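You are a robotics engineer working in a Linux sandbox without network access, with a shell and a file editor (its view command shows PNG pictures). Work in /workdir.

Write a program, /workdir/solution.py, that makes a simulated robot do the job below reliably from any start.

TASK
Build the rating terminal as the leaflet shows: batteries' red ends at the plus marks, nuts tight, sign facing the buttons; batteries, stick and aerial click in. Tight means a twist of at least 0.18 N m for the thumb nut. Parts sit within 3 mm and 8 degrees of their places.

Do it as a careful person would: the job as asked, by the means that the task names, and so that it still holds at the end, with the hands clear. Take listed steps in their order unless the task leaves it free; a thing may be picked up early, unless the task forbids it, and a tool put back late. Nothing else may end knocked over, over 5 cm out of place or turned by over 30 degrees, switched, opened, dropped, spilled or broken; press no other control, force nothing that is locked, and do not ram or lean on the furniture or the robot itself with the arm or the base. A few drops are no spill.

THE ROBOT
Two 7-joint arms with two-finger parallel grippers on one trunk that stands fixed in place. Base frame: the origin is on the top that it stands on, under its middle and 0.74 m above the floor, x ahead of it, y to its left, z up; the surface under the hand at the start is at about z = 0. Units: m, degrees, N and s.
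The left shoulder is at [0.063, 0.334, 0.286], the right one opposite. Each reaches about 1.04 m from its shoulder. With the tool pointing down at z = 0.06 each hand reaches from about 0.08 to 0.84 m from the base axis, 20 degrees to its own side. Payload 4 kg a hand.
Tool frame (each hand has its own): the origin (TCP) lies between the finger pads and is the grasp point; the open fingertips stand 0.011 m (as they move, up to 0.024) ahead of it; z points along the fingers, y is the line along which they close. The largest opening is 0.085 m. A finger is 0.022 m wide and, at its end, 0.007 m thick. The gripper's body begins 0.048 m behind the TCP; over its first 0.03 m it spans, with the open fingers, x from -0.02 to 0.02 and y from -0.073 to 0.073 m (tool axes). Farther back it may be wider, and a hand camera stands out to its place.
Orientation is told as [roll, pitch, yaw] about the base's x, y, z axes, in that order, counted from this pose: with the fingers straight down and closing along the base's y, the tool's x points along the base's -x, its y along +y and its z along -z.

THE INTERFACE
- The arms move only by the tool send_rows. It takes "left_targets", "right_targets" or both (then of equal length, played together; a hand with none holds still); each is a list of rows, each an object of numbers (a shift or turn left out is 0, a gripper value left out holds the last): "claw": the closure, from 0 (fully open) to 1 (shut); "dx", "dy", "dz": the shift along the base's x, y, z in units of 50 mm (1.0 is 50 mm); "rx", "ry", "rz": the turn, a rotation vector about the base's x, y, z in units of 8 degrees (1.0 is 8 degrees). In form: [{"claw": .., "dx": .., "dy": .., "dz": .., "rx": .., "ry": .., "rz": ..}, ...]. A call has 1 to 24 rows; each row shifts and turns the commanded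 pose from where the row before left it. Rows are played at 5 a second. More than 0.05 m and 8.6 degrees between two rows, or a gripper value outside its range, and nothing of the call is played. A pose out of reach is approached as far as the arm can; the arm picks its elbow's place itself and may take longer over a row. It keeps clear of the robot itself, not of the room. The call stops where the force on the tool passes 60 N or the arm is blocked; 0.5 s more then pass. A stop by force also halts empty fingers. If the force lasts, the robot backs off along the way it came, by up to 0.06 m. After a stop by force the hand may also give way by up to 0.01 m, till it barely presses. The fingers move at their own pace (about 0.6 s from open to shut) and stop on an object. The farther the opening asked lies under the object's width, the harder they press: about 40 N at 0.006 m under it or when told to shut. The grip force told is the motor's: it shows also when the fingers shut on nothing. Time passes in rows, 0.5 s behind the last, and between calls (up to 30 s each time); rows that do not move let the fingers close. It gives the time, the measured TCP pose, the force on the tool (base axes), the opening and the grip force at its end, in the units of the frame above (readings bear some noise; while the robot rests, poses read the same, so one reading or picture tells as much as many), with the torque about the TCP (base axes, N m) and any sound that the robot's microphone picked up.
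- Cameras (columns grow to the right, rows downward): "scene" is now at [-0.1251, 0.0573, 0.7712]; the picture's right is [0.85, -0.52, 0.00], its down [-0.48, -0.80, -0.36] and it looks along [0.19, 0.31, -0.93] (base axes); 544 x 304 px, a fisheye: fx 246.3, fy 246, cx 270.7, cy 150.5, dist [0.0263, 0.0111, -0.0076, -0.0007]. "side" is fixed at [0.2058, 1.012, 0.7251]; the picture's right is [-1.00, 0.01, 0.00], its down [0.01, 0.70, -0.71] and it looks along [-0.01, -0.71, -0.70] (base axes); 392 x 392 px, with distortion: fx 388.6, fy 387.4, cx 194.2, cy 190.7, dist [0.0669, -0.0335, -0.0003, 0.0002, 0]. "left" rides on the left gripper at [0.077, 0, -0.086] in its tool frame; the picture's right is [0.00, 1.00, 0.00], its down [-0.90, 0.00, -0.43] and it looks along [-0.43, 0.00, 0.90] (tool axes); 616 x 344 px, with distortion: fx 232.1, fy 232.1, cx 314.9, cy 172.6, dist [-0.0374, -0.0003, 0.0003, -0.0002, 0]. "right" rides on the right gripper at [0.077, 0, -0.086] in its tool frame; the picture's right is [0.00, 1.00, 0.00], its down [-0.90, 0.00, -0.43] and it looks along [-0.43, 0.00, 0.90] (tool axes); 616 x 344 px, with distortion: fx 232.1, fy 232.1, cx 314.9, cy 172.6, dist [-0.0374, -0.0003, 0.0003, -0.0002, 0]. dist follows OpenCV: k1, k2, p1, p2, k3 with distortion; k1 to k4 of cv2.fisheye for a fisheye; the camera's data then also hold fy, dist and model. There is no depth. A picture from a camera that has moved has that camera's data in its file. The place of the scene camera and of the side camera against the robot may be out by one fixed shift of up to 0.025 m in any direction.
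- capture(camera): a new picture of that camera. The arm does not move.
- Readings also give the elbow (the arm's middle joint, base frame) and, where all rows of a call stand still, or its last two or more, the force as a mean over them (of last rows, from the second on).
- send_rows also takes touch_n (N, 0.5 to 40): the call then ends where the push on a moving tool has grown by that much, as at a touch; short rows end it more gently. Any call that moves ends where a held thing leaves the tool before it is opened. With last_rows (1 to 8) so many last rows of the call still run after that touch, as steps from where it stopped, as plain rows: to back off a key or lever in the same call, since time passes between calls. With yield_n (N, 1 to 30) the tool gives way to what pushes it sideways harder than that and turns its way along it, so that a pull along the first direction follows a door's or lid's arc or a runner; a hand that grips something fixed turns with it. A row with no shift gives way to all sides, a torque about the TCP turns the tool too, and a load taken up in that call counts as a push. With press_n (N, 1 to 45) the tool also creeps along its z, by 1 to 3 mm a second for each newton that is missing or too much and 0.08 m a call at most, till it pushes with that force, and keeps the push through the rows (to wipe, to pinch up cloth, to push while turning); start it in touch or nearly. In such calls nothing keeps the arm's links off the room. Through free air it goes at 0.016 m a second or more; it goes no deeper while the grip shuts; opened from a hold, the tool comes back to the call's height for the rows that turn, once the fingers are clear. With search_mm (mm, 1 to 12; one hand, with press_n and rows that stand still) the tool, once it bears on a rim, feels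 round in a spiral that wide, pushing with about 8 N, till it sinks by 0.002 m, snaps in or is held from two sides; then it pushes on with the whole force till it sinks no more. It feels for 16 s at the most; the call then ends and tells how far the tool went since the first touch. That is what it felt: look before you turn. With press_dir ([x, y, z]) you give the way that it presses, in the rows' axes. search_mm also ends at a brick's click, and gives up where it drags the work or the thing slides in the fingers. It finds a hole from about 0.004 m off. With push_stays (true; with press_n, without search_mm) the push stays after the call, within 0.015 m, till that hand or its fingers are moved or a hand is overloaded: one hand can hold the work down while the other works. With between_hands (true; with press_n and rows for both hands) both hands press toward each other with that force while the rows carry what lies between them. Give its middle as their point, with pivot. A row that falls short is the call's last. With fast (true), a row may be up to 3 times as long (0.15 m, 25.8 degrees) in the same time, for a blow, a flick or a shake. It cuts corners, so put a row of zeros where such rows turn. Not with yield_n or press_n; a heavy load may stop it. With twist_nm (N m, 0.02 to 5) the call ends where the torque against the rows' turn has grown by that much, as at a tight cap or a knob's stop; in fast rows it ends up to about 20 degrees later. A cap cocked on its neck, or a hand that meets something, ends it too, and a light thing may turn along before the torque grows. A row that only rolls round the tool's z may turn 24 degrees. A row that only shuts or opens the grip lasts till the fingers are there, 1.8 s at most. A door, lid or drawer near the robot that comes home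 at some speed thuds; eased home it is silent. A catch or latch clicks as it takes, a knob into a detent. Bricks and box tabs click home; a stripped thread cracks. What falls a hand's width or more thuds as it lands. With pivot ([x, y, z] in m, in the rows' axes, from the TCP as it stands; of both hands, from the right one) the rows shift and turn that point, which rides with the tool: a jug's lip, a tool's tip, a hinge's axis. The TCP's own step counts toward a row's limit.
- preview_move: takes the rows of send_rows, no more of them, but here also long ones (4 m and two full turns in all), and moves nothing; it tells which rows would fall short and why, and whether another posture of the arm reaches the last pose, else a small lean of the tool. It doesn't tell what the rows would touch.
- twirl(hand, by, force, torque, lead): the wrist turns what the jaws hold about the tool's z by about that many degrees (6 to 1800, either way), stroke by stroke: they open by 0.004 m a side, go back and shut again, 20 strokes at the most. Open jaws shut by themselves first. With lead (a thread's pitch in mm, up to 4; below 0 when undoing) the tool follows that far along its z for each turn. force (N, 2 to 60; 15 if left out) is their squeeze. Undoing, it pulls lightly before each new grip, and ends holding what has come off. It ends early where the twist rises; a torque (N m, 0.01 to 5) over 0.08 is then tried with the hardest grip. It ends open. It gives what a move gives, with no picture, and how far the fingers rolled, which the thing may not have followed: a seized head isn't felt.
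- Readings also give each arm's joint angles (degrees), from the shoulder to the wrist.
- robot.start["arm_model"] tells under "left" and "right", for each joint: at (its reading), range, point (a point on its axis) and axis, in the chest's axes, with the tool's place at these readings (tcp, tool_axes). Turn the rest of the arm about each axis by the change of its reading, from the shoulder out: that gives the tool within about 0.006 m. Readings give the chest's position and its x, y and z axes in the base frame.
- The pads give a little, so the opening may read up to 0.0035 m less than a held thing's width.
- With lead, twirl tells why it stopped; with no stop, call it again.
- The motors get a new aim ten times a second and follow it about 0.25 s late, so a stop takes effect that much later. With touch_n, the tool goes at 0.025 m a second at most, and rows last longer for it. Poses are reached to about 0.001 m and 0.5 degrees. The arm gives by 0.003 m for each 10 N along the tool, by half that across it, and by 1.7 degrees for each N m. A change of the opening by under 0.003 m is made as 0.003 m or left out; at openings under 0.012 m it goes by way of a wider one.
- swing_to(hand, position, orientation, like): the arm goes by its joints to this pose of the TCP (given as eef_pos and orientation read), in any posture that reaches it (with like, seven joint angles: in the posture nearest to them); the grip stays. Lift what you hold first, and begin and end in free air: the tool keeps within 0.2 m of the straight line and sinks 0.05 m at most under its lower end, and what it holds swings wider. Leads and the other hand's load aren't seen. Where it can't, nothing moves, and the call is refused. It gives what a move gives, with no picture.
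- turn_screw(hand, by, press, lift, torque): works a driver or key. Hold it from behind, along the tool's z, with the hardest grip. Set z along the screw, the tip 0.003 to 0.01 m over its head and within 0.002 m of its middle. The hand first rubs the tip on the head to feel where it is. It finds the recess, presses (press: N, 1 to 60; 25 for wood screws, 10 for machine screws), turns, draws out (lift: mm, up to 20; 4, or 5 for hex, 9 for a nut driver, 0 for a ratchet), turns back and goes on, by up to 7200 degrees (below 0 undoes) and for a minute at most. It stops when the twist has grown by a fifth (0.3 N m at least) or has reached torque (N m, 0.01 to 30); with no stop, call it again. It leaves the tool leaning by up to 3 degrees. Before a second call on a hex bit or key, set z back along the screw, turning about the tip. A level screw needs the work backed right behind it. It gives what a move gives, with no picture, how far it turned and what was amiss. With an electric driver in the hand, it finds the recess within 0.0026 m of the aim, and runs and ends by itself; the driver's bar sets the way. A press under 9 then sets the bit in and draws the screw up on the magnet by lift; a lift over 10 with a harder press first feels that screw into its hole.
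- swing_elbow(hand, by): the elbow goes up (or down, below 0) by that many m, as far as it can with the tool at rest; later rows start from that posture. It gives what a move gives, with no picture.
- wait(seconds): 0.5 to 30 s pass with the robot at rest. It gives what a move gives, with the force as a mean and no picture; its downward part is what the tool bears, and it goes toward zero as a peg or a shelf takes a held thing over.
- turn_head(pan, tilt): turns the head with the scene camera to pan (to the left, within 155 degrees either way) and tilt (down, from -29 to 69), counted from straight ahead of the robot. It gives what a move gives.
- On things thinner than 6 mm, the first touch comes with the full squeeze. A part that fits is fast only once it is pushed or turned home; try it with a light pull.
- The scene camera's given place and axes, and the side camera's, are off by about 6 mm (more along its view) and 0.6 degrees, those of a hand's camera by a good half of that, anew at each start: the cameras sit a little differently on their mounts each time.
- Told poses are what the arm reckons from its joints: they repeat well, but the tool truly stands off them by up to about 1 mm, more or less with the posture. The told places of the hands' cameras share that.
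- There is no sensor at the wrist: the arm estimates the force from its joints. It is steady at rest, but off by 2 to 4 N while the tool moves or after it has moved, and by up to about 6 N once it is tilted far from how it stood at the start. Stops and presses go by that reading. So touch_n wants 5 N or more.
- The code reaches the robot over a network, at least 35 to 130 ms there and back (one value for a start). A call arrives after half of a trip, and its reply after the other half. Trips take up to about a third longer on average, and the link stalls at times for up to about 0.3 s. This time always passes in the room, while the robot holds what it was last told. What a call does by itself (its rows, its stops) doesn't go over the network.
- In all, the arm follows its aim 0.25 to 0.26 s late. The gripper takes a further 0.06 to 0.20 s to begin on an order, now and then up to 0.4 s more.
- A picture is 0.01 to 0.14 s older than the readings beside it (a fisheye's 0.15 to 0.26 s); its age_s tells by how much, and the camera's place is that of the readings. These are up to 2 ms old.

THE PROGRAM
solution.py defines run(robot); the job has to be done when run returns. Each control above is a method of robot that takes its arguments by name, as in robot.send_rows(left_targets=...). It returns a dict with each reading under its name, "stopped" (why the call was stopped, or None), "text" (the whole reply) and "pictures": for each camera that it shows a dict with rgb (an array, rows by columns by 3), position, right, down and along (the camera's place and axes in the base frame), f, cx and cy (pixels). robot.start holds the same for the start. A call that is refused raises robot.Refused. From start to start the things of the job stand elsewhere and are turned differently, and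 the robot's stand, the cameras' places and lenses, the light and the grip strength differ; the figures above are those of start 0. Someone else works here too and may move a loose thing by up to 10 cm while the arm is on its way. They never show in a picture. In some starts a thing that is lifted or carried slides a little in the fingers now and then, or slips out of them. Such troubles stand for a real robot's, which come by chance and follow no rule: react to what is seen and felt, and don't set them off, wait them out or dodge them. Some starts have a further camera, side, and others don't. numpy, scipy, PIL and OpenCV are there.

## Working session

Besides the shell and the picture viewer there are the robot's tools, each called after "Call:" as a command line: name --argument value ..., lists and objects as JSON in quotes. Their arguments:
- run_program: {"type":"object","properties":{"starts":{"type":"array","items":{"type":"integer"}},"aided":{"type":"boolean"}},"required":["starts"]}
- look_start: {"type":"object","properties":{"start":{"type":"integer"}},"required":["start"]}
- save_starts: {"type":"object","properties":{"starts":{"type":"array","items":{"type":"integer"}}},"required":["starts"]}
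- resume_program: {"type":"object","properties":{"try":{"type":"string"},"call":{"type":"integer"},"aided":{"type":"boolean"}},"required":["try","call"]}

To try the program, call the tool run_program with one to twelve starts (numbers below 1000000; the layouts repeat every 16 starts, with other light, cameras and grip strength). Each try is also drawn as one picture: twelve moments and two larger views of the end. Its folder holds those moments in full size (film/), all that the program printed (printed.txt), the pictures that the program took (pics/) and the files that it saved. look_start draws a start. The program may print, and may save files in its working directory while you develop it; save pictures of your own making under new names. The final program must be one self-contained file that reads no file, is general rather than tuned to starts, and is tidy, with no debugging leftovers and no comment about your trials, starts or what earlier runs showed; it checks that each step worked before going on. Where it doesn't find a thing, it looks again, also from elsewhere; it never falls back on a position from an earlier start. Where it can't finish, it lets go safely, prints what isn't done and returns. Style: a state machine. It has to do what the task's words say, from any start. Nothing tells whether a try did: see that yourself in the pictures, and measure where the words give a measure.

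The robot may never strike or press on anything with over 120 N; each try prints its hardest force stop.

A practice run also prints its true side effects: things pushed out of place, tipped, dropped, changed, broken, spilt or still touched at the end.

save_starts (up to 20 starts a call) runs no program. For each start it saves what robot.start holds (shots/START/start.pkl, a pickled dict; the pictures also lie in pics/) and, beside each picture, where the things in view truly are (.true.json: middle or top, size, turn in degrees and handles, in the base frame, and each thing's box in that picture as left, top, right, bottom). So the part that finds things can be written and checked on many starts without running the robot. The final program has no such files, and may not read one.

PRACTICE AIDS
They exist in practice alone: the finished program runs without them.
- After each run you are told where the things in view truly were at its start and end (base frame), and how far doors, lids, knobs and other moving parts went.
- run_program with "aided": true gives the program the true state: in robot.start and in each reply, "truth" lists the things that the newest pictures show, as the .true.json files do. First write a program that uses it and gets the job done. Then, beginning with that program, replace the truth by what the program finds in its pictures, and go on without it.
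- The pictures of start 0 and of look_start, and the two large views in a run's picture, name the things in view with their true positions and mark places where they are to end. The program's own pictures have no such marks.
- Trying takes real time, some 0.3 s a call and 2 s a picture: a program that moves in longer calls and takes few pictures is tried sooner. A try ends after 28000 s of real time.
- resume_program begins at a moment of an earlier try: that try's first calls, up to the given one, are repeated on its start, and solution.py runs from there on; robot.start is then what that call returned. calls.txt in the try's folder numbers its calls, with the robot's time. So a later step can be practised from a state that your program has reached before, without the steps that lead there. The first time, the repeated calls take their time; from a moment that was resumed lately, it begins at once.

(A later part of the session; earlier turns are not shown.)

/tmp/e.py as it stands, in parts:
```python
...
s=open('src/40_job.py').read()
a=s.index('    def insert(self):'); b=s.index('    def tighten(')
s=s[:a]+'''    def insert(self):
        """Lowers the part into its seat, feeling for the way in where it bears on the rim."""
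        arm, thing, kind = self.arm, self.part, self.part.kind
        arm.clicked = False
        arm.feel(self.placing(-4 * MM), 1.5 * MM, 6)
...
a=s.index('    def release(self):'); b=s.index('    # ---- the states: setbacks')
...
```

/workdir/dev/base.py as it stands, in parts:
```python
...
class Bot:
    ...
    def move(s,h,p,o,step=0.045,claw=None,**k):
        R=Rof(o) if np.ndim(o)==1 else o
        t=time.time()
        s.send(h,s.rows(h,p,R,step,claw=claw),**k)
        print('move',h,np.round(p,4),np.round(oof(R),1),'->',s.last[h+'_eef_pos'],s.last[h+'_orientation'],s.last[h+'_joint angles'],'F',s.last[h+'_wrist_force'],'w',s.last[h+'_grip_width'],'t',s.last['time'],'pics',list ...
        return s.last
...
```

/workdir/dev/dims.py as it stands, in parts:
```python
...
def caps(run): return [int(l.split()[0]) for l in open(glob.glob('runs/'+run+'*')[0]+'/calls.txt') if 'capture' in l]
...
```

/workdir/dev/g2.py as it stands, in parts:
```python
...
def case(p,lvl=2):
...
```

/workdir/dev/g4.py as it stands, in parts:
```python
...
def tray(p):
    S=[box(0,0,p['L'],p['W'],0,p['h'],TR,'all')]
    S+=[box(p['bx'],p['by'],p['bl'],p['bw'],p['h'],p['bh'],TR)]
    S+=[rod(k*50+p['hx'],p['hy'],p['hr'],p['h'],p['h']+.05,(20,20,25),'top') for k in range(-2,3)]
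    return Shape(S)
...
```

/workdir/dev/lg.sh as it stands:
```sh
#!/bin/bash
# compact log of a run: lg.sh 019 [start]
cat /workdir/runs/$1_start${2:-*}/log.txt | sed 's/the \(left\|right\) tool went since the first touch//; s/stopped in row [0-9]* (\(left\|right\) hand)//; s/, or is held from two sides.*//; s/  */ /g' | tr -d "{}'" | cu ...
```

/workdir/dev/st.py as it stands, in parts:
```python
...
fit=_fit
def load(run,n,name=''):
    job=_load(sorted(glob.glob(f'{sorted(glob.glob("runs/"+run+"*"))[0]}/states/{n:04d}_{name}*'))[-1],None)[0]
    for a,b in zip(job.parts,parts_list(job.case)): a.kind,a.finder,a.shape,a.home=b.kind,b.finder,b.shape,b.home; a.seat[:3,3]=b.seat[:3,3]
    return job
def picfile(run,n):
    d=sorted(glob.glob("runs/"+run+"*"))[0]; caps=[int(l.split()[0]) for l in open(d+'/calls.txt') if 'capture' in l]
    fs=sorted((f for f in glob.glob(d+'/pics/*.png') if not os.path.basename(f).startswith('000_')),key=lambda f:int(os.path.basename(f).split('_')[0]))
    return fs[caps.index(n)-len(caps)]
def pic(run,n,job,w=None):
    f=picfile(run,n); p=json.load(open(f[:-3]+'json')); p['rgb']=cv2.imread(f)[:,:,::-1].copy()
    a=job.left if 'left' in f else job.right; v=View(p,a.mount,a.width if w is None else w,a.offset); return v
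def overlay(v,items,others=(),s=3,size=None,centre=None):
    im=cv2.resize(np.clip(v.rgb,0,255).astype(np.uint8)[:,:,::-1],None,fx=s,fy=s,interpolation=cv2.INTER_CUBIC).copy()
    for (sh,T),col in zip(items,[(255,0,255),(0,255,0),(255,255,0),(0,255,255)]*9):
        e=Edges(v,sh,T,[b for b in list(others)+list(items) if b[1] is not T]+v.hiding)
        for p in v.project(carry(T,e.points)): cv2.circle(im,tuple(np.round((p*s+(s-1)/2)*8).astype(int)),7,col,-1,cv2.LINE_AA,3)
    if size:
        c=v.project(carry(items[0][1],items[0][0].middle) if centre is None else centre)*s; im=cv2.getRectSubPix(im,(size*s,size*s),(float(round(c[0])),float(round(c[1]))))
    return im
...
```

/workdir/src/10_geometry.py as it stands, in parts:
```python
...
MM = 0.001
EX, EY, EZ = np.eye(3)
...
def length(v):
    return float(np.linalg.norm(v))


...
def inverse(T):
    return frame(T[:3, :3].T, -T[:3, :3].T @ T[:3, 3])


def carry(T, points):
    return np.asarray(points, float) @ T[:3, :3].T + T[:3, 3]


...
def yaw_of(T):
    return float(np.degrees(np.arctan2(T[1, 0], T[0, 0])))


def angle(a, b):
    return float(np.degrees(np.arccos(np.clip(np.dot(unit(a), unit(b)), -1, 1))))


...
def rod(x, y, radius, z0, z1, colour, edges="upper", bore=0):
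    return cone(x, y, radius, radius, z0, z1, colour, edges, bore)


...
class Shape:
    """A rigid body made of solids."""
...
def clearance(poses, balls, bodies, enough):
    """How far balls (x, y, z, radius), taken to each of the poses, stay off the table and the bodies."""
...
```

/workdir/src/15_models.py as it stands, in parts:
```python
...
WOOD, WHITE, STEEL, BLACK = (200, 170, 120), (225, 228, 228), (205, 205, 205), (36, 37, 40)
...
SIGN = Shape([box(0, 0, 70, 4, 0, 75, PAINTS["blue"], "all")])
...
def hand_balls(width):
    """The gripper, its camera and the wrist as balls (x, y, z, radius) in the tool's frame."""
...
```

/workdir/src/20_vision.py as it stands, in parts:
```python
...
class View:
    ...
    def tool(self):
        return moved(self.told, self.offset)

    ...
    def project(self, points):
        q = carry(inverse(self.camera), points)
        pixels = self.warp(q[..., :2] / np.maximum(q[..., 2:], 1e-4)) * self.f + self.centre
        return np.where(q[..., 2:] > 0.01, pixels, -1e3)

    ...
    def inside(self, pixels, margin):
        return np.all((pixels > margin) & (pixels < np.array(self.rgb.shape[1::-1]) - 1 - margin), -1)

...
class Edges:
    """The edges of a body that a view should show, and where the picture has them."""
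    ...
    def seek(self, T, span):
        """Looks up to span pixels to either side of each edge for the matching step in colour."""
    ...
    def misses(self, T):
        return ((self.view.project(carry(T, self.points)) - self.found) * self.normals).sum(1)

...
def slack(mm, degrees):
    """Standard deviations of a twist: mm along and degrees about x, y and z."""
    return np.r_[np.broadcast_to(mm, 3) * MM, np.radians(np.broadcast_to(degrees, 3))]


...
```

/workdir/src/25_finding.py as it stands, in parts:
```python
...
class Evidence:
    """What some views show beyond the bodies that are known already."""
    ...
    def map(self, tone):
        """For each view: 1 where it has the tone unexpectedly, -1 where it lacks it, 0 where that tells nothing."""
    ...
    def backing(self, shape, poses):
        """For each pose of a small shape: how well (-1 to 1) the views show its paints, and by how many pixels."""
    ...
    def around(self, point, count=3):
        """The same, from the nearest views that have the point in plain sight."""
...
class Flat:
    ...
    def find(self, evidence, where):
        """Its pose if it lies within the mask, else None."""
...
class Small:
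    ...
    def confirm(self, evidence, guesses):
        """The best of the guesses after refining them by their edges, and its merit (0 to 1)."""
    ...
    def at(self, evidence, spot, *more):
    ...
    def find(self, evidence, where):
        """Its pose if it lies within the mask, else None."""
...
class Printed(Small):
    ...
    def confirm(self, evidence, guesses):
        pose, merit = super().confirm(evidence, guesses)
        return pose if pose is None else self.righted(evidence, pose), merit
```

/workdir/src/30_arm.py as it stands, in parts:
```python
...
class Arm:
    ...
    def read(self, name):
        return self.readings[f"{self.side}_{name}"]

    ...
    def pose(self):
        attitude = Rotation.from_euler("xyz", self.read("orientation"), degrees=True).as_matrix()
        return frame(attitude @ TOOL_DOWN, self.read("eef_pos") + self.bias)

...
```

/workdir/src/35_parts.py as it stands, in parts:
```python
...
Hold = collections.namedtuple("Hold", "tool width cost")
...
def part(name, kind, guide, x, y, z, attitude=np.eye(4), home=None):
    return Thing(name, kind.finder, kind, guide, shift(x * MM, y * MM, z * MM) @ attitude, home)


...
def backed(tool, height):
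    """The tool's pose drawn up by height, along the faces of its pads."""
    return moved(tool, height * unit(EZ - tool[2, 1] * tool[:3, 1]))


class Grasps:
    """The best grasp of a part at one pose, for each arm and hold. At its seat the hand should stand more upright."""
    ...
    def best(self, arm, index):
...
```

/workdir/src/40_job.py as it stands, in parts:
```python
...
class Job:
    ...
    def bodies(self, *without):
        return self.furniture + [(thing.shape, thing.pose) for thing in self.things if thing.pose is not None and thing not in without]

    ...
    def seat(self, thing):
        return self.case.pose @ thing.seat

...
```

View /tmp/a.png

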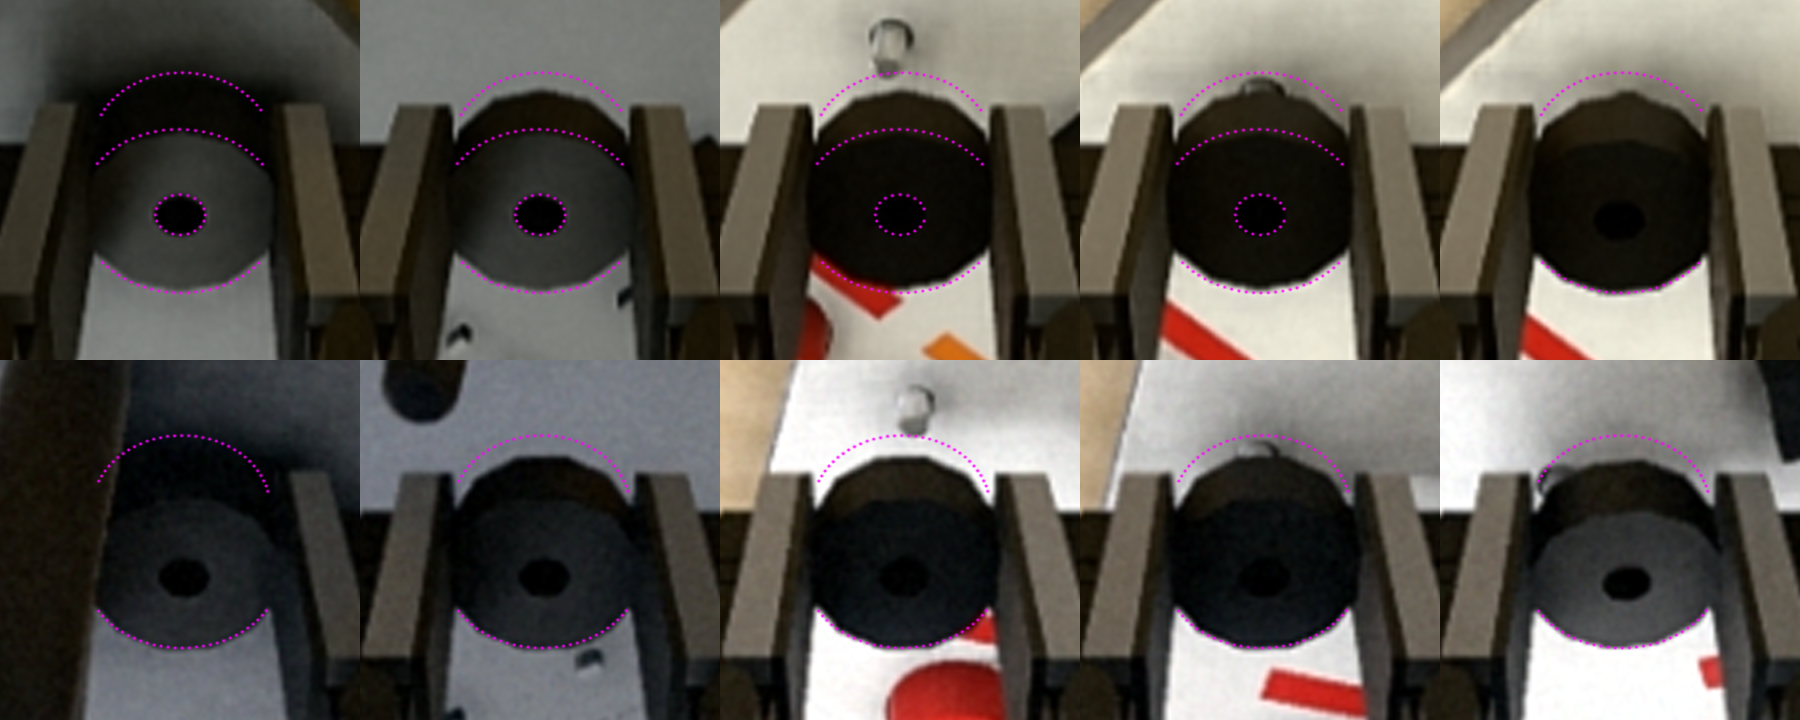

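```bash
cd /workdir; cat > /tmp/a.py <<'E'
exec(open('/workdir/dev/st.py').read())
for run,n0,ns in(('030_start3',452,(433,436,438)),('030_start4',634,(612,615,617))):
    job=load(run,n0,'insert')
    for n in ns:
        v=pic(run,n,job); out=[]
        for z0 in(-5,-4,-3,-2,-1):
            sh=Shape([rod(0,0,12.8,z0,7,BLACK,'all',3.2)]); T,q=fit([v],sh,v.tool@job.held,job.bodies(job.part),slack((2,.4,.05),.1),(4,3,2,2,1.5),v.tool)
            e=Edges(v,sh,T,job.bodies(job.part)+v.hiding); e.seek(T,2); m=e.misses(T)[e.strength>.3]
            out.append(f'{z0}: {q:.2f} {np.sqrt((m**2).mean()):.2f} {(inverse(v.tool)@T-job.held)[0,3]*1e3:.2f}')
        print(out)
ims=[]
for c,box_ in(('right',(465,52)),('side',None),('scene',None)):
    im=cv2.imread(f'shots/13/pics/000_{c}.png'); tr=json.load(open(f'shots/13/pics/000_{c}.true.json'))
    if box_: ims.append(cv2.resize(cv2.getRectSubPix(im,(40,40),box_),None,fx=12,fy=12,interpolation=cv2.INTER_CUBIC))
import glob
for f in sorted(glob.glob('runs/030_start5/pics/*.png'))[:0]: pass
cv2.imwrite('/tmp/a.png',np.hstack(ims))
E
python /tmp/a.py;  W=150 dev/lg.sh 030 5 | sed -n 362,410p | grep -v swing
```

```text
['-5: 0.30 1.28 -0.33', '-4: 0.47 0.96 -0.32', '-3: 0.75 0.77 -0.21', '-2: 0.86 0.83 0.12', '-1: 0.85 1.09 0.48']
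['-5: 0.21 1.55 -0.22', '-4: 0.34 1.12 -0.39', '-3: 0.62 0.81 -0.18', '-2: 0.83 0.55 0.26', '-1: 0.84 0.53 0.62']
['-5: 0.54 1.25 0.28', '-4: 0.42 1.06 0.02', '-3: 0.62 0.79 -0.11', '-2: 0.79 0.60 0.23', '-1: 0.81 0.64 0.60']
['-5: 0.51 1.09 -1.12', '-4: 0.83 0.70 -0.89', '-3: 0.94 0.37 -0.57', '-2: 0.95 0.30 -0.25', '-1: 0.88 0.60 0.05']
['-5: 0.44 1.17 -1.10', '-4: 0.77 0.78 -0.89', '-3: 0.91 0.49 -0.52', '-2: 0.93 0.38 -0.19', '-1: 0.89 0.60 0.15']
['-5: 0.50 1.49 -0.30', '-4: 0.77 0.78 -0.80', '-3: 0.92 0.50 -0.50', '-2: 0.93 0.44 -0.17', '-1: 0.89 0.54 0.13']
 #738 979.9 l 17 touch_n: 6 z 63.9 F [0.2, 1.5, -1.7] w 0.0179 32.8 : TOUCH
[738 t=979.9] release short 0.1
 fit#741 guide q=0.77 d [-1.3 0.2 0. ] [0. 0. 0.1]
 fit#741 seat q=0.93 d [ 0.9 0.3 -0.1] [0.2 0.3 0.1]
[741 t=982.0] approach thumb nut 
[748 t=987.9] pick [ 290.75 -220.8 7.27] tip0 | thumb nut [ 0.3 -1.2 -0.3] t0 
 move left seat cost 0.0 tilt 0,0 open 38,38 [ 0.3 19.22 0.62]
 #754 994.7 l 1  z 27.1 F [1.6, 0.3, 0.9] w 0.0261 33.0
 fit#755 held q=0.37 d [ 7.2 -0.1 0.2] [ 0.1 -0.1 -0.1]
 fit#758 held q=0.67 d [-2.2 0.2 -4.3] [0. 0.3 0.4]
 fit#761 held q=0.56 d [0.2 0. 0.3] [ 0. -0.7 0. ]
 fit#761 guide q=0.96 d [ 0.9 0.1 -0.1] [0.1 0.1 0.1]
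 fit#763 held q=0.68 d [-0.1 -0. -0.3] [-0. -0.4 -0. ]
 fit#763 guide q=0.96 d [ 0.3 -0. -0.1] [ 0. 0.1 -0. ]
[764 t=1003.0] insert short 14.2
 #765 1004.2 l 12 touch_n: 6 z 70.9 F [1.2, 0.8, 1.4] w 0.0261 32.7 : TOUCH
 #766 1013.3 l 3 press_n: 10, search_mm: 4 z 66.5 F [1.4, 1.1, 2.5] w 0.0257 32.2 : [0.0026, -0.0037, -0.0042] : it sank and bears again
 !! SETBACK the thumb nut did not go in
[766 t=1013.3] recover 
 #767 1014.9 r wait seconds: 1 z 331.1 F [0.3, 0.3, -1.1] w 0.0406 0.1
 fit#769 held q=0.45 d [-0.2 -0. -0.3] [-0. -0.3 0. ]
 fit#772 held q=0.56 d [0.1 0. 0.2] [-0. -0.5 0.1]
 fit#772 guide q=0.97 d [-0.9 0.5 -0.1] [-0.1 0. -0.4]
 fit#774 held q=0.69 d [0. 0.1 0.1] [-0. -0.5 0.1]
 fit#774 guide q=0.97 d [ 0.2 0.2 -0.1] [-0.1 0.1 -0.1]
[775 t=1022.3] insert short 13.3
 #776 1023.5 l 12 touch_n: 6 z 70.4 F [0.7, -0.4, 0.7] w 0.0257 33.2 : TOUCH
 #777 1034.8 l 3 press_n: 10, search_mm: 4 z 66.6 F [0.3, 0.5, 0.6] w 0.0242 33.3 : [0.0017, 0.0007, -0.0037] : it sank and bears again
 !! SETBACK the thumb nut did not go in
[777 t=1034.8] recover 
 #778 1036.4 r wait seconds: 1 z 331.1 F [0.4, 0.5, -0.8] w 0.0406 0.0
 fit#780 held q=0.33 d [ 0.4 -0. 0.7] [-0. 0.1 -0.1]
 fit#784 held q=0.40 d [ 0. -0.1 -0. ] [ 0. 0.1 -0.1]
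 fit#784 guide q=0.90 d [-0.4 0.1 -0. ] [0. 0.1 0.2]
 fit#786 held q=0.77 d [-0.2 0.1 -0.3] [0. 0.6 0.3]
 fit#786 guide q=0.92 d [ 0.4 -0.2 -0.1] [-0. 0.1 -0.2]
[787 t=1047.4] insert short 12.5
 #788 1048.7 l 12 touch_n: 6 z 68.2 F [1.1, -0.3, 1.8] w 0.0242 32.7 : TOUCH
 #789 1057.9 l 3 press_n: 10, search_mm: 4 z 66.6 F [0.2, 1.3, 0.0] w 0.0242 33.4 : [-0.0032, -0.0015, -0.0017] : it sank and bears again
 !! SETBACK the thumb nut did not go in
[789 t=1057.9] recover 
 #790 1059.4 r wait seconds: 1 z 331.1 F [0.5, 0.4, -0.9] w 0.0406 0.1
 fit#792 held q=0.34 d [ 0.2 -0. 0.4] [ 0. 0.2 -0. ]
 !! SETBACK no grasp takes the thumb nut further
[792 t=1060.8] recover 
 #793 1062.9 r wait seconds: 1 z 331.1 F [0.6, 0.4, -0.8] w 0.0406 0.1
 fit#795 held q=0.26 d [ 0.2 -0. 0.1] [ 0. 0.1 -0.1]
 !! SETBACK no grasp takes the thumb nut further
[795 t=1064.3] recover 
```

View /tmp/a.png

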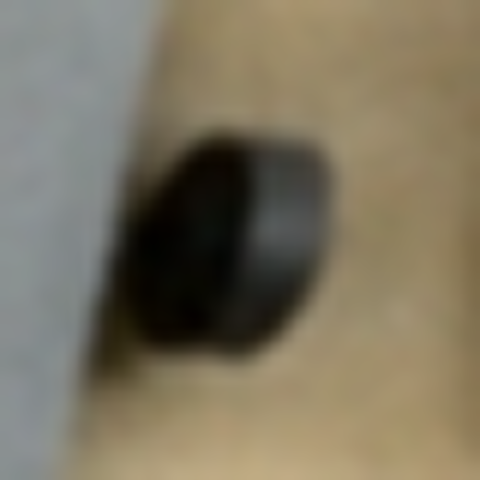

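```bash
cd /workdir; cat > /tmp/a.py <<'E'
exec(open('/workdir/dev/st.py').read())
ims=[]
NUT2=Shape([rod(0,0,12.8,-2,7,BLACK,'all',3.2)])
job=load('030_start5',748,'pick'); T=job.part.pose
def crop(v,c,size=90,s=4):
    im=np.clip(v.rgb,0,255)[:,:,::-1]/255; im=(im**.55*255).astype(np.uint8); c=v.project(c)
    return cv2.resize(cv2.getRectSubPix(im,(size,size),(float(c[0]),float(c[1]))),None,fx=s,fy=s,interpolation=cv2.INTER_CUBIC)
for v in job.views: ims.append(crop(v,T[:3,3],45,8))
for n in(755,758,761):
    v=pic('030_start5',n,job); ims.append(crop(v,carry(v.tool@inverse(job.move.hold.tool),(0,0,0))))
d='runs/030_start5'; caps=[int(l.split()[0]) for l in open(d+'/calls.txt') if 'capture' in l]; print(caps[-6:])
# seated nuts from the side
job=load('030_start3',533,'choose'); caps=[int(l.split()[0]) for l in open('runs/030_start3/calls.txt') if 'capture' in l and int(l.split()[0])>503]
c=[]
for n in caps:
    v=pic('030_start3',n,job)
    for t in job.parts[10:12]:
        if v.inside(v.project(t.centre),25): c.append((-angle(v.eye-t.centre,EZ),n,crop(v,t.centre,45,8)))
c.sort(key=lambda x:x[0]); print([x[:2] for x in c[:5]])
cv2.imwrite('/tmp/a.png',np.vstack([np.hstack(ims[:5]),np.hstack([x[2] for x in c[:5]])]))
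E
python /tmp/a.py
```

```text
[798, 800, 802, 804, 806, 808]
[(-59.30802685631956, 582), (-56.855654091583354, 579), (-47.26342717612941, 597), (-45.46096641949621, 595), (-44.82943993038785, 610)]
```

View /tmp/a.png

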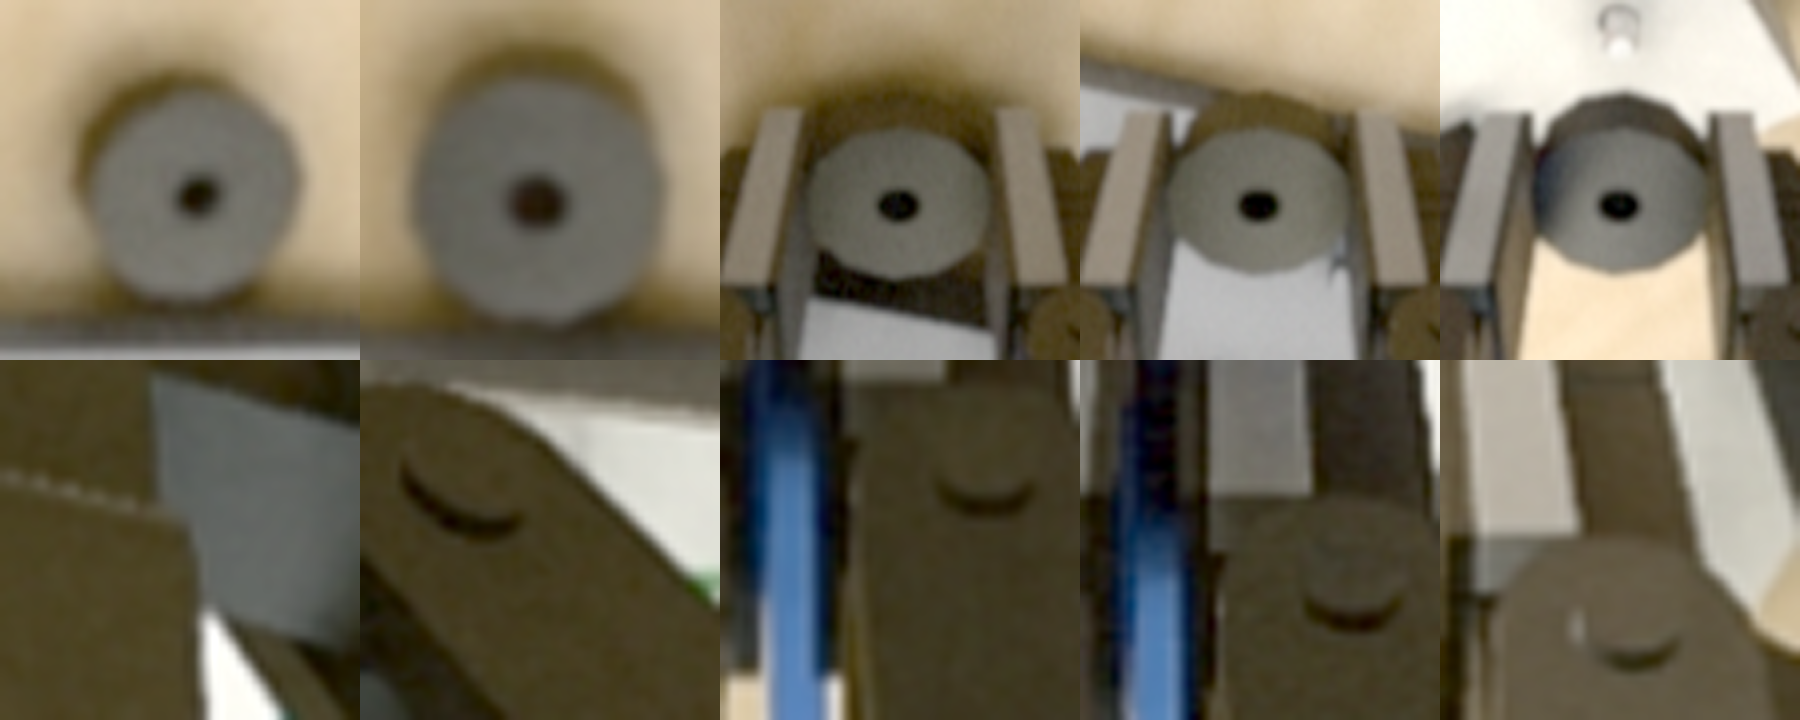

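```bash
cd /workdir; W=160 dev/lg.sh 030 1 | sed -n 101,135p | grep -v swing; echo; W=160 dev/lg.sh 030 2 | sed -n 99,120p | grep -v swing;  echo; W=160 dev/lg.sh 030 5 | sed -n 337,352p | grep -v swing
```

```text
[190 t=274.5] release short -0.9
[192 t=276.7] approach switch board 
[203 t=289.2] pick [310.37 555.23 24.28] tip3 | switch board [-2.4 2.8 -4.3] t0 
 move left seat cost 2.8 tilt 12,15 open 30,30 [ 0.25 22.38 -1.04]
 #209 296.5 l 1  z 50.6 F [0.7, 1.4, 1.8] w 0.0 35.3
 !! SETBACK the switch board is not in the hand
[210 t=296.5] recover 
 #211 298.2 r wait seconds: 1 z 331.0 F [-0.2, -0.7, 0.6] w 0.0263 0.0
[213 t=300.7] seek switch board 
[219 t=305.6] approach switch board 
[226 t=314.2] pick [304.67 556.64 18.37] tip0 | switch board [ 0.3 -0.6 1.6] t0 
 move left seat cost 3.2 tilt 15,15 open 30,30 [ 0.25 21.41 5.27]
 #232 321.3 l 1  z 44.3 F [0.5, 0.0, 1.7] w 0.0179 44.0
 fit#233 held q=0.83 d [-0.3 -0. -0. ] [-0.2 -0.5 -0.2]
 fit#236 held q=0.86 d [-0. -0. -0.] [-0. 0.5 -0. ]
 #238 326.5 l 11  z 110.6 F [-0.2, 1.6, 1.1] w 0.0 35.8 : the held thing left the tool; the commanded pose is now the measured one
 !! SETBACK : the held thing left the tool; the commanded pose is now the measured one
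[238 t=326.5] recover 
 #239 328.1 r wait seconds: 1 z 330.6 F [-1.1, -1.4, 1.3] w 0.0263 0.1
[241 t=330.6] seek switch board 
[247 t=336.1] approach switch board 
[256 t=349.1] pick [246.38 373.2 30.62] tip7 | switch board [ 0.6 -0.2 2.4] t7 
 move right seat cost 1.9 tilt 7,0 open 30,30 [ 0.62 57.3 -73.68]
 #262 359.1 r 1  z 54.4 F [-0.9, -2.2, -0.5] w 0.0179 43.7
 fit#263 held q=0.78 d [-1.1 0. -0.2] [-0.2 -0. -0.1]
 fit#266 held q=0.86 d [ 0.3 -0. -0.5] [-0.1 0. -0. ]
 fit#270 held q=0.85 d [-0.1 -0.1 -1. ] [ 0.1 0.1 -2.1]
 fit#270 guide q=0.84 d [-0.1 0.5 -0. ] [ 0. -0.4 0. ]
 fit#272 held q=0.79 d [ 0.1 0. -0.2] [-0. -0.6 0. ]
 fit#272 guide q=0.89 d [-0.4 -0.1 0. ] [-0. -0.1 0. ]
[273 t=370.6] insert short 13.5
 #274 373.9 r 12 touch_n: 6 z 39.0 F [-0.8, -1.3, 1.5] w 0.0179 43.6 : TOUCH
[274 t=373.9] release short -0.7

[189 t=269.7] release short -0.2
[192 t=273.1] approach switch board 
[201 t=283.3] pick [356.24 425.92 18.17] tip0 | switch board [-0.2 1.1 1.8] t0 
 move left seat cost 0.5 tilt 0,0 open 30,30 [ 0.27 11.92 -38.32]
 #207 289.8 l 1  z 42.4 F [-1.0, -0.4, 2.2] w 0.0179 41.8
 fit#208 held q=0.80 d [-0.4 0. -0. ] [ 0.2 -0.2 -0.3]
 fit#211 held q=0.10 d [-0. -0.4 0. ] [-0.3 -2.6 -0.5]
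 #213 297.4 l 15  z 96.8 F [-1.1, 1.3, 0.1] w 0.0 34.1 : the held thing left the tool; the commanded pose is now the measured one
 !! SETBACK : the held thing left the tool; the commanded pose is now the measured one
 cpu 5
[213 t=297.4] recover 
 #214 298.9 r wait seconds: 1 z 331.0 F [-0.3, 0.1, -0.1] w 0.0265 0.0
[216 t=301.3] seek switch board 
[222 t=306.8] approach switch board 
[229 t=313.4] pick [356.66 427.6 18.47] tip0 | switch board [-0.7 1.4 1.5] t0 
 move left seat cost 1.2 tilt 0,0 open 30,30 [ 0.27 11.92 -38.32]
 #235 320.2 l 1  z 42.9 F [0.7, 0.2, 3.0] w 0.0179 42.1
 fit#236 held q=0.75 d [0.2 0. 0.1] [ 0.1 -0. 0. ]
 fit#239 held q=0.81 d [-0.4 -0. 0.2] [-0. 1. -0.]
 fit#242 held q=0.75 d [-0. 0. 0.2] [ 0.1 -1.6 0.1]
 fit#242 guide q=0.58 d [0.1 0.3 0. ] [-0.1 -0. -0.1]
 fit#244 held q=0.77 d [ 0.1 -0. -0. ] [-0. 0. -0.]

[691 t=933.0] pick [223.73 552.68 23.6 ] tip0 | face plate [ 0.3 -1.7 0.4] t0 
 move left seat cost 1.0 tilt 15,15 open 30,30 [ 0.27 25.18 -32.86]
 #697 939.1 l 1  z 47.3 F [2.3, 0.3, 0.5] w 0.0179 32.5
 fit#698 held q=0.83 d [-0.4 -0.1 -0.1] [-0.1 -0.1 0.3]
 fit#701 held q=0.86 d [ 0. 0. -0.] [ 0. -0. -0.]
 #703 943.3 l 24  z 100.2 F [0.7, -0.8, 0.7] w 0.0 26.3 : the held thing left the tool; the commanded pose is now the measured one
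 !! SETBACK : the held thing left the tool; the commanded pose is now the measured one
[703 t=943.3] recover 
 #704 944.8 r wait seconds: 1 z 331.1 F [0.1, 0.4, -1.2] w 0.0406 0.1
[706 t=947.6] seek face plate 
[712 t=952.9] approach face plate 
[719 t=957.9] pick [239.41 513.38 23.37] tip0 | face plate [ 0.6 -1.4 0.6] t0 
 move left seat cost 2.2 tilt 15,15 open 30,30 [ 0.27 25.18 -32.86]
 #725 963.6 l 1  z 47.5 F [0.8, -0.5, -0.5] w 0.0179 32.5
```

```bash
cd /workdir; W=160 dev/lg.sh 030 7 | sed -n '60,92p;249,266p' | grep -v swing; grep -n -i -E "slip|left the tool|thud" runs/030_start*/printed.txt runs/030_start*/calls.txt | cut -c1-200 | head
```

```text
 sign 
 cpu 16
[127 t=174.7] approach battery 
[137 t=216.5] pick [ 236.84 -200.54 6.54] tip90 | battery [-0.8 -0.5 0.5] t90 
 move right seat cost 3.6 tilt 15,15 open 20,26 [ 0.7 78.53 -66.75]
 #143 222.7 r 1  z 30.2 F [-0.9, 1.3, 2.9] w 0.0 36.2
 !! SETBACK the battery is not in the hand
[144 t=222.7] recover 
 #145 224.3 r wait seconds: 1 z 30.2 F [-1.1, 1.4, 2.8] w 0.0 36.1
[147 t=226.9] seek battery 
[153 t=231.8] approach battery 
 cpu 7
[168 t=256.4] pick [ 308.08 -193.46 6.41] tip90 | battery [-0.1 -0.5 0.6] t27 
 move left STAGE [432. 136. 7.] cost 15.9 tilt 0,0 open 55,61 [ 0.42 28.45 57.54]
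 #174 266.4 l 1  z 23.5 F [1.2, 2.2, -0.3] w 0.0486 44.6
 fit#175 held q=0.50 d [-0.4 0. -0. ] [ 0. -0. -0.2]
 fit#178 held q=0.91 d [ 0.3 -0.1 1. ] [-0.2 0. -0. ]
 #180 271.1 l 16  z 110.7 F [3.1, 2.0, -2.1] w 0.0 31.5 : the held thing left the tool; the commanded pose is now the measured one
 !! SETBACK : the held thing left the tool; the commanded pose is now the measured one
[180 t=271.1] recover 
 #181 272.7 r wait seconds: 1 z 330.1 F [-0.6, 1.9, 0.3] w 0.008 0.1
[183 t=275.3] seek battery 
[189 t=279.8] approach battery 
[481 t=608.9] pick [207.81 594.89 22.97] tip0 | face plate [ 0.2 -0.9 1. ] t0 
 move left STAGE [252. 580. 0.] cost 0.1 tilt 0,0 open 30,30 [ 0.36 22.12 70.34]
 #487 615.0 l 1  z 44.6 F [0.6, 0.2, 3.2] w 0.0179 44.5
 fit#488 held q=0.84 d [-0.3 -0.3 -0.3] [ 0.1 -0.1 -0. ]
 #489 616.5 l 3  z 65.0 F [2.2, 1.8, -0.7] w 0.0 33.5 : the held thing left the tool; the commanded pose is now the measured one
 !! SETBACK : the held thing left the tool; the commanded pose is now the measured one
[489 t=616.5] recover 
 #490 618.1 r wait seconds: 1 z 330.3 F [-1.1, 2.7, 1.9] w 0.0399 0.1
[492 t=620.8] seek face plate 
[498 t=626.3] approach face plate 
[505 t=631.8] pick [208.05 594.26 23.22] tip0 | face plate [-0.1 -1.3 0.8] t0 
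 move left STAGE [252. 592. 0.] cost 0.9 tilt 0,0 open 30,30 [ 0.37 23.26 69.13]
 #511 637.8 l 1  z 45.4 F [2.0, 1.5, 0.6] w 0.0179 45.3
 fit#512 held q=0.88 d [ 0.3 -0.1 -0. ] [-0.2 0.1 0.2]
 fit#515 held q=0.93 d [ 0.1 -0. 0. ] [ 0.1 -0. -0. ]
runs/030_start4/printed.txt:1:Not done: thumb nut, memory stick, aerial, sign (stopped in row 1 (left hand): the held thing left the tool; the commanded pose is now the measured one).
```

```bash
cd /workdir; cat > dev/pp.py <<'E'
# pp.py run n1 n2 ... : montage of captured pictures
import sys; A=sys.argv[:]
exec(open('/workdir/dev/st.py').read())
ims=[]
for a in A[1:]:
    if '_' in a: run=a; continue
    im=cv2.imread(picfile(run,int(a))); cv2.putText(im,a,(5,20),0,.7,(255,0,255),2); ims.append(im)
c=3 if len(ims)!=4 else 2
while len(ims)%c: ims.append(ims[0]*0)
cv2.imwrite('/tmp/a.png',np.vstack([np.hstack(ims[i:i+c]) for i in range(0,len(ims),c)]))
E
python dev/pp.py 030_start2 208 211 030_start1 236; W=160 dev/lg.sh 030 1 | sed -n 196,212p | grep -v swing; W=160 dev/lg.sh 030 7 | sed -n '296,304p;372,384p;420,433p' | grep -v swing
```

```text
 #384 484.5 r 10 touch_n: 6 z 53.5 F [-1.1, -3.6, 6.5] w 0.0277 43.7
[385 t=485.2] release short -0.5
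 fit#388 guide q=0.84 d [-0. 0.9 -0. ] [0.1 0. 0. ]
 fit#388 seat q=0.82 d [0. 0.2 0. ] [ 0.2 -0.2 -0. ]
[388 t=488.0] approach green button 
 !! SETBACK no grasp takes the green button further
[388 t=488.0] recover 
[389 t=491.0] seek green button 
[395 t=496.4] approach green button 
 !! SETBACK no grasp takes the green button further
[395 t=496.4] recover 
[395 t=496.4] seek green button 
[401 t=504.1] approach green button 
 !! SETBACK no grasp takes the green button further
[401 t=504.1] recover 
[401 t=504.1] seek green button 
[407 t=513.8] approach green button 
[580 t=712.5] pick [358.52 -91.69 19.09] tip0 | thumb nut [-2.5 -0.3 -0.1] t0 
 move right seat cost 0.6 tilt 0,0 open 38,38 [ 0.69 74.44 -54.23]
 #588 727.4 r 7 touch_n: 9 z 65.0 F [-0.8, 0.4, 2.9] w 0.0372 0.1 : TOUCH
 !! SETBACK the fingers met something on the way to the thumb nut
[588 t=727.4] recover 
[727 t=1285.1] seek aerial 
[733 t=1291.9] approach aerial 
[742 t=1305.0] pick [ 377.44 -138.5 51.04] tip1 | aerial [-0.4 0.5 1. ] t3 
 move left seat cost 0.0 tilt 1,0 open 25,25 [ 0.36 28.69 1.08]
 #748 1311.6 l 1  z 48.6 F [1.4, 2.1, 1.5] w 0.0129 44.4
 fit#749 held q=0.69 d [-0.3 -0.2 -0. ] [-0.8 0.1 0. ]
 fit#752 held q=0.87 d [1. 0.1 2. ] [ 0. -1.7 0.1]
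 !! SETBACK no grasp takes the aerial further
[752 t=1313.7] recover 
 #753 1315.4 r wait seconds: 1 z 330.3 F [0.0, 2.3, 1.6] w 0.0209 0.1
 fit#755 held q=0.86 d [ 0.2 -0. -0.1] [ 0.1 -0.4 0. ]
 !! SETBACK no grasp takes the aerial further
[755 t=1316.8] recover 
 #779 1341.0 l 10 touch_n: 6 z 82.9 F [0.4, 1.4, -0.2] w 0.0129 45.1 : TOUCH
 #780 1345.7 l 3 press_n: 10, search_mm: 4 z 76.0 F [2.1, 2.5, 0.7] w 0.0129 44.9 : [-0.002, -0.0016, -0.0067] : it sank and bears again
 #781 1347.2 l 5 press_n: 25 z 74.9 F [-2.7, 3.3, 24.4] w 0.0129 44.9 heard: snap
[783 t=1348.8] release short -1.0
[785 t=1351.7] seek sign 
 !! SETBACK the sign was not found
[820 t=1388.8] recover 
[820 t=1388.8] seek sign 
```

View /tmp/a.png

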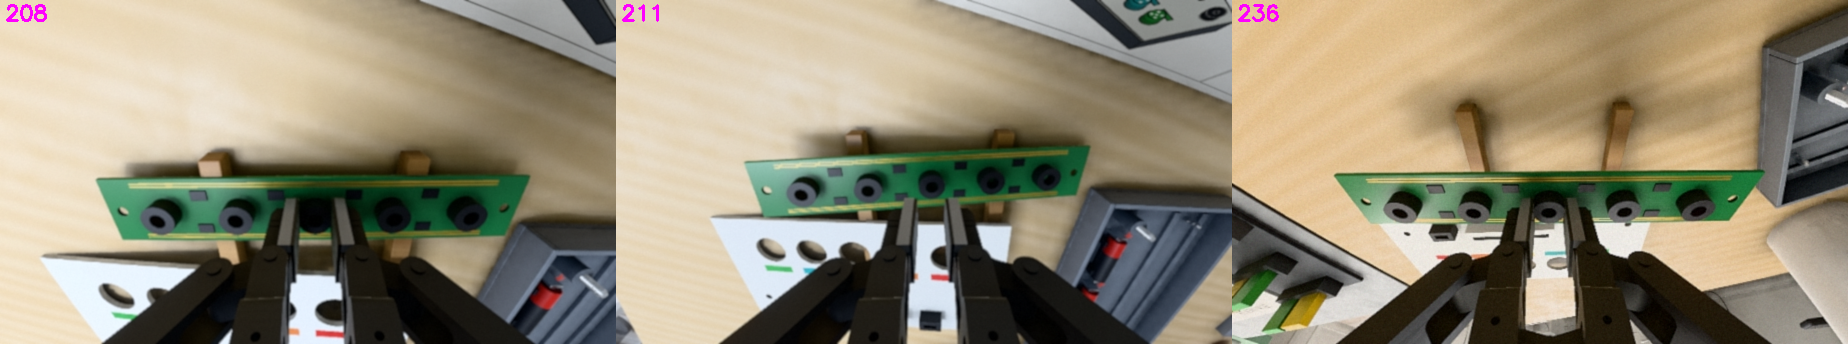

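```bash
cd /workdir; cat > /tmp/a.py <<'E'
exec(open('/workdir/dev/st.py').read())
job=load('030_start1',395,'recover'); s=job.part; print(s.name,s.pose,job.tray.pose[:3,3], job.case.pose[:3,3])
j0=load('030_start1',388,'choose'); print(j0.parts[8].pose)
s.pose=s.finder.find(Evidence(job.views,job.bodies(s)),job.table); print(s.pose)
b=job.bodies(s)
src=Grasps(s.kind,s.pose,job.arms,b,0,False); dst=Grasps(s.kind,job.seat(s),job.arms,b,0,True)
F=lambda g,a:[float(round(g.best(a,k).cost,1)) for k in range(len(g.kind.holds))]
for a in job.arms: print(a.side,F(src,a),F(dst,a))
job=load('030_start7',752,'recover'); s=job.part; b=job.bodies(s); print(inverse(job.held), job.move.hold.tool)
kind=dataclasses.replace(s.kind, holds=[Hold(inverse(job.held), job.move.hold.width, 0)])
dst=Grasps(kind,job.seat(s),[job.arm],b,0,True); print(dst.least[job.arm].min(),F(dst,job.arm))
t=dst.tools[0,dst.least[job.arm].argmin()]
for w in(.0246,.0186): print(clearance([backed(t, h) for h in (0, 0.01, 0.025)], hand_balls(w), [(s.shape, job.seat(s))], MM), clearance([t],hand_balls(w),b,.01))
E
python /tmp/a.py; W=160 dev/lg.sh 030 7 | sed -n '2,60p' | grep -v swing
```

```text
green button None [ 0.3  -0.02 -0.  ] [0.24 0.27 0.  ]
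[[ 1.   -0.    0.    0.22]
 [ 0.    1.   -0.   -0.02]
 [-0.    0.    1.    0.  ]
 [ 0.    0.    0.    1.  ]]
[[ 1.    0.    0.    0.22]
 [-0.    1.   -0.   -0.02]
 [-0.    0.    1.    0.  ]
 [ 0.    0.    0.    1.  ]]
left [inf, inf, inf, inf, inf, inf, inf, inf, inf, inf, inf, inf, inf, inf, inf, inf, inf, inf, inf, inf, inf] [inf, inf, 0.6, 0.6, 2.0, 1.9, 2.5, 2.5, 4.9, 4.8, 5.6, 5.6, 8.7, 8.7, inf, inf, inf, inf, inf, inf, inf]
right [inf, inf, inf, inf, inf, inf, inf, inf, inf, inf, inf, inf, inf, inf, inf, inf, inf, inf, inf, inf, inf] [0.0, 0.0, 0.6, 0.6, 0.6, 0.6, 2.5, 2.5, 2.7, 2.7, 5.6, 5.6, 6.0, 6.0, inf, inf, inf, inf, inf, inf, inf]
[[-1.   -0.   -0.03  0.  ]
 [-0.    1.   -0.01  0.  ]
 [ 0.03 -0.01 -1.    0.04]
 [ 0.    0.    0.    1.  ]] [[-1.    0.    0.    0.  ]
 [ 0.    1.    0.    0.  ]
 [ 0.    0.   -1.    0.04]
 [ 0.    0.    0.    1.  ]]
0.020101019063665425 [inf]
-0.00018291004670902 0.01
-0.0016013734623661173 0.009626542780710302
[2 t=2.2] survey 
 !! SETBACK the case was not found
 cpu 10
[47 t=52.6] recover 
[47 t=52.6] survey 
 cpu 9
[86 t=102.7] calibrate 
 left [ 0.85 0.6 -8.02] [-0.12 0.17 -0.22] [ 0. 0. -0.34]
 right [-0.02 4.86 4.58] [-0.68 -0.45 -0.06] [ 0.93 -0.25 1.04]
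 cpu 38
[127 t=174.7] find_parts 
 tray [308.59 -54.27 14.09] tip0 | thumb nut [21.4 44.3 4.9] t0
 case [275.76 289.31 22. ] tip0 | terminal case [-0.8 -0.3 0. ] t0
 battery [ 236.77 -200.98 7.63] tip90 | battery [-0.8 -0. -0.6] t90
 battery [ 456.43 -133.33 6.49] tip90 | battery [-1.4 -0.7 0.5] t0
 battery [481.97 -62.94 6.87] tip90 | battery [-1. -1.1 0.1] t0
 switch board [325.59 546.24 17.61] tip0 | switch board [-0.6 -0.2 2.4] t0
 red button [100.77 -67.27 15.31] tip0 | one-star button [ 1.2 1.3 -0.3] t0
 orange button [267.54 84.48 16.24] tip14 | two-star button [-0.5 -0.5 -1.2] t26
 yellow button [ 90.96 -163.95 15.25] tip0 | three-star button [ 0. 1.9 -0.2] t0
 teal button [ 53.77 119.09 15.85] tip9 | four-star button [ 0.2 -0.1 -0.9] t0
 green button [221.32 -53.97 20.12] tip0 | five-star button [-0.3 -0. -0.1] t0
 face plate [207.13 594.92 21.3 ] tip0 | face plate [ 0.9 -0.9 2.7] t0
 thumb nut [357.59 -92.04 18.96] tip0 | thumb nut [-1.6 0. 0. ] t0
 thumb nut [330.54 -9.59 18.94] tip0 | thumb nut [-0.5 -0.4 0.1] t0
 memory stick [377.8 35.38 24.74] tip0 | memory stick [-0.8 -0.4 0.3] t0
 aerial [ 378.2 -145.43 51.44] tip0 | aerial [-2.2 0.4 0.6] t0
 sign 
```

```bash
cd /workdir; cat > /tmp/a.py <<'E'
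exec(open('/workdir/dev/st.py').read())
job=load('030_start1',388,'choose'); s=job.parts[8]
for t in job.things:
    if t.pose is not None and length(t.centre-s.centre)<.1: print(t.name,t.centre*1e3,t.pose[:3,2])
job=load('030_start7',785,'choose'); job=load('030_start7',820,'recover'); s=job.part
ev=Evidence(job.views,job.bodies(s)); home=job.tray.pose@s.home; print(job.tray.pose[:3,3]*1e3,yaw_of(job.tray.pose),carry(home,SIGN.middle)*1e3)
e=ev.around(carry(home,SIGN.middle)); print(s.finder.confirm(e,[(home,1)]), e.backing(SIGN,home[None]), s.finder.at(ev,carry(home,SIGN.middle)))
ims=[overlay(v,[(SIGN,home)],s=3,size=130) for v in e.views]
ims+=[cv2.resize(cv2.getRectSubPix((np.dstack([m*.5+.5]*3)*255).astype(np.uint8),(130,130),tuple(map(float,v.project(carry(home,SIGN.middle))))),None,fx=3,fy=3) for v,m in zip(e.views,e.map('blue'))]
cv2.imwrite('/tmp/a.png',np.vstack([np.hstack(ims[:3]),np.hstack(ims[3:])]))
E
python /tmp/a.py
```

```text
tray [300.17 -21.    13.95] [-0. -0.  1.]
green button [221.11 -15.6   19.9 ] [ 0. -0.  1.]
thumb nut [ 231.2  -109.4    19.21] [ 0. -0.  1.]
[308.59 -54.27   0.09] -90.04489980738332 [395.6  -54.33  49.56]
(None, 0) (array([-0.35]), array([-295.24])) (array([[-0.04, -1.  ,  0.  ,  0.39],
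       [ 1.  , -0.04, -0.  , -0.05],
       [ 0.  ,  0.  ,  1.  ,  0.01],
       [ 0.  ,  0.  ,  0.  ,  1.  ]]), np.float64(0.396869997921645))
```

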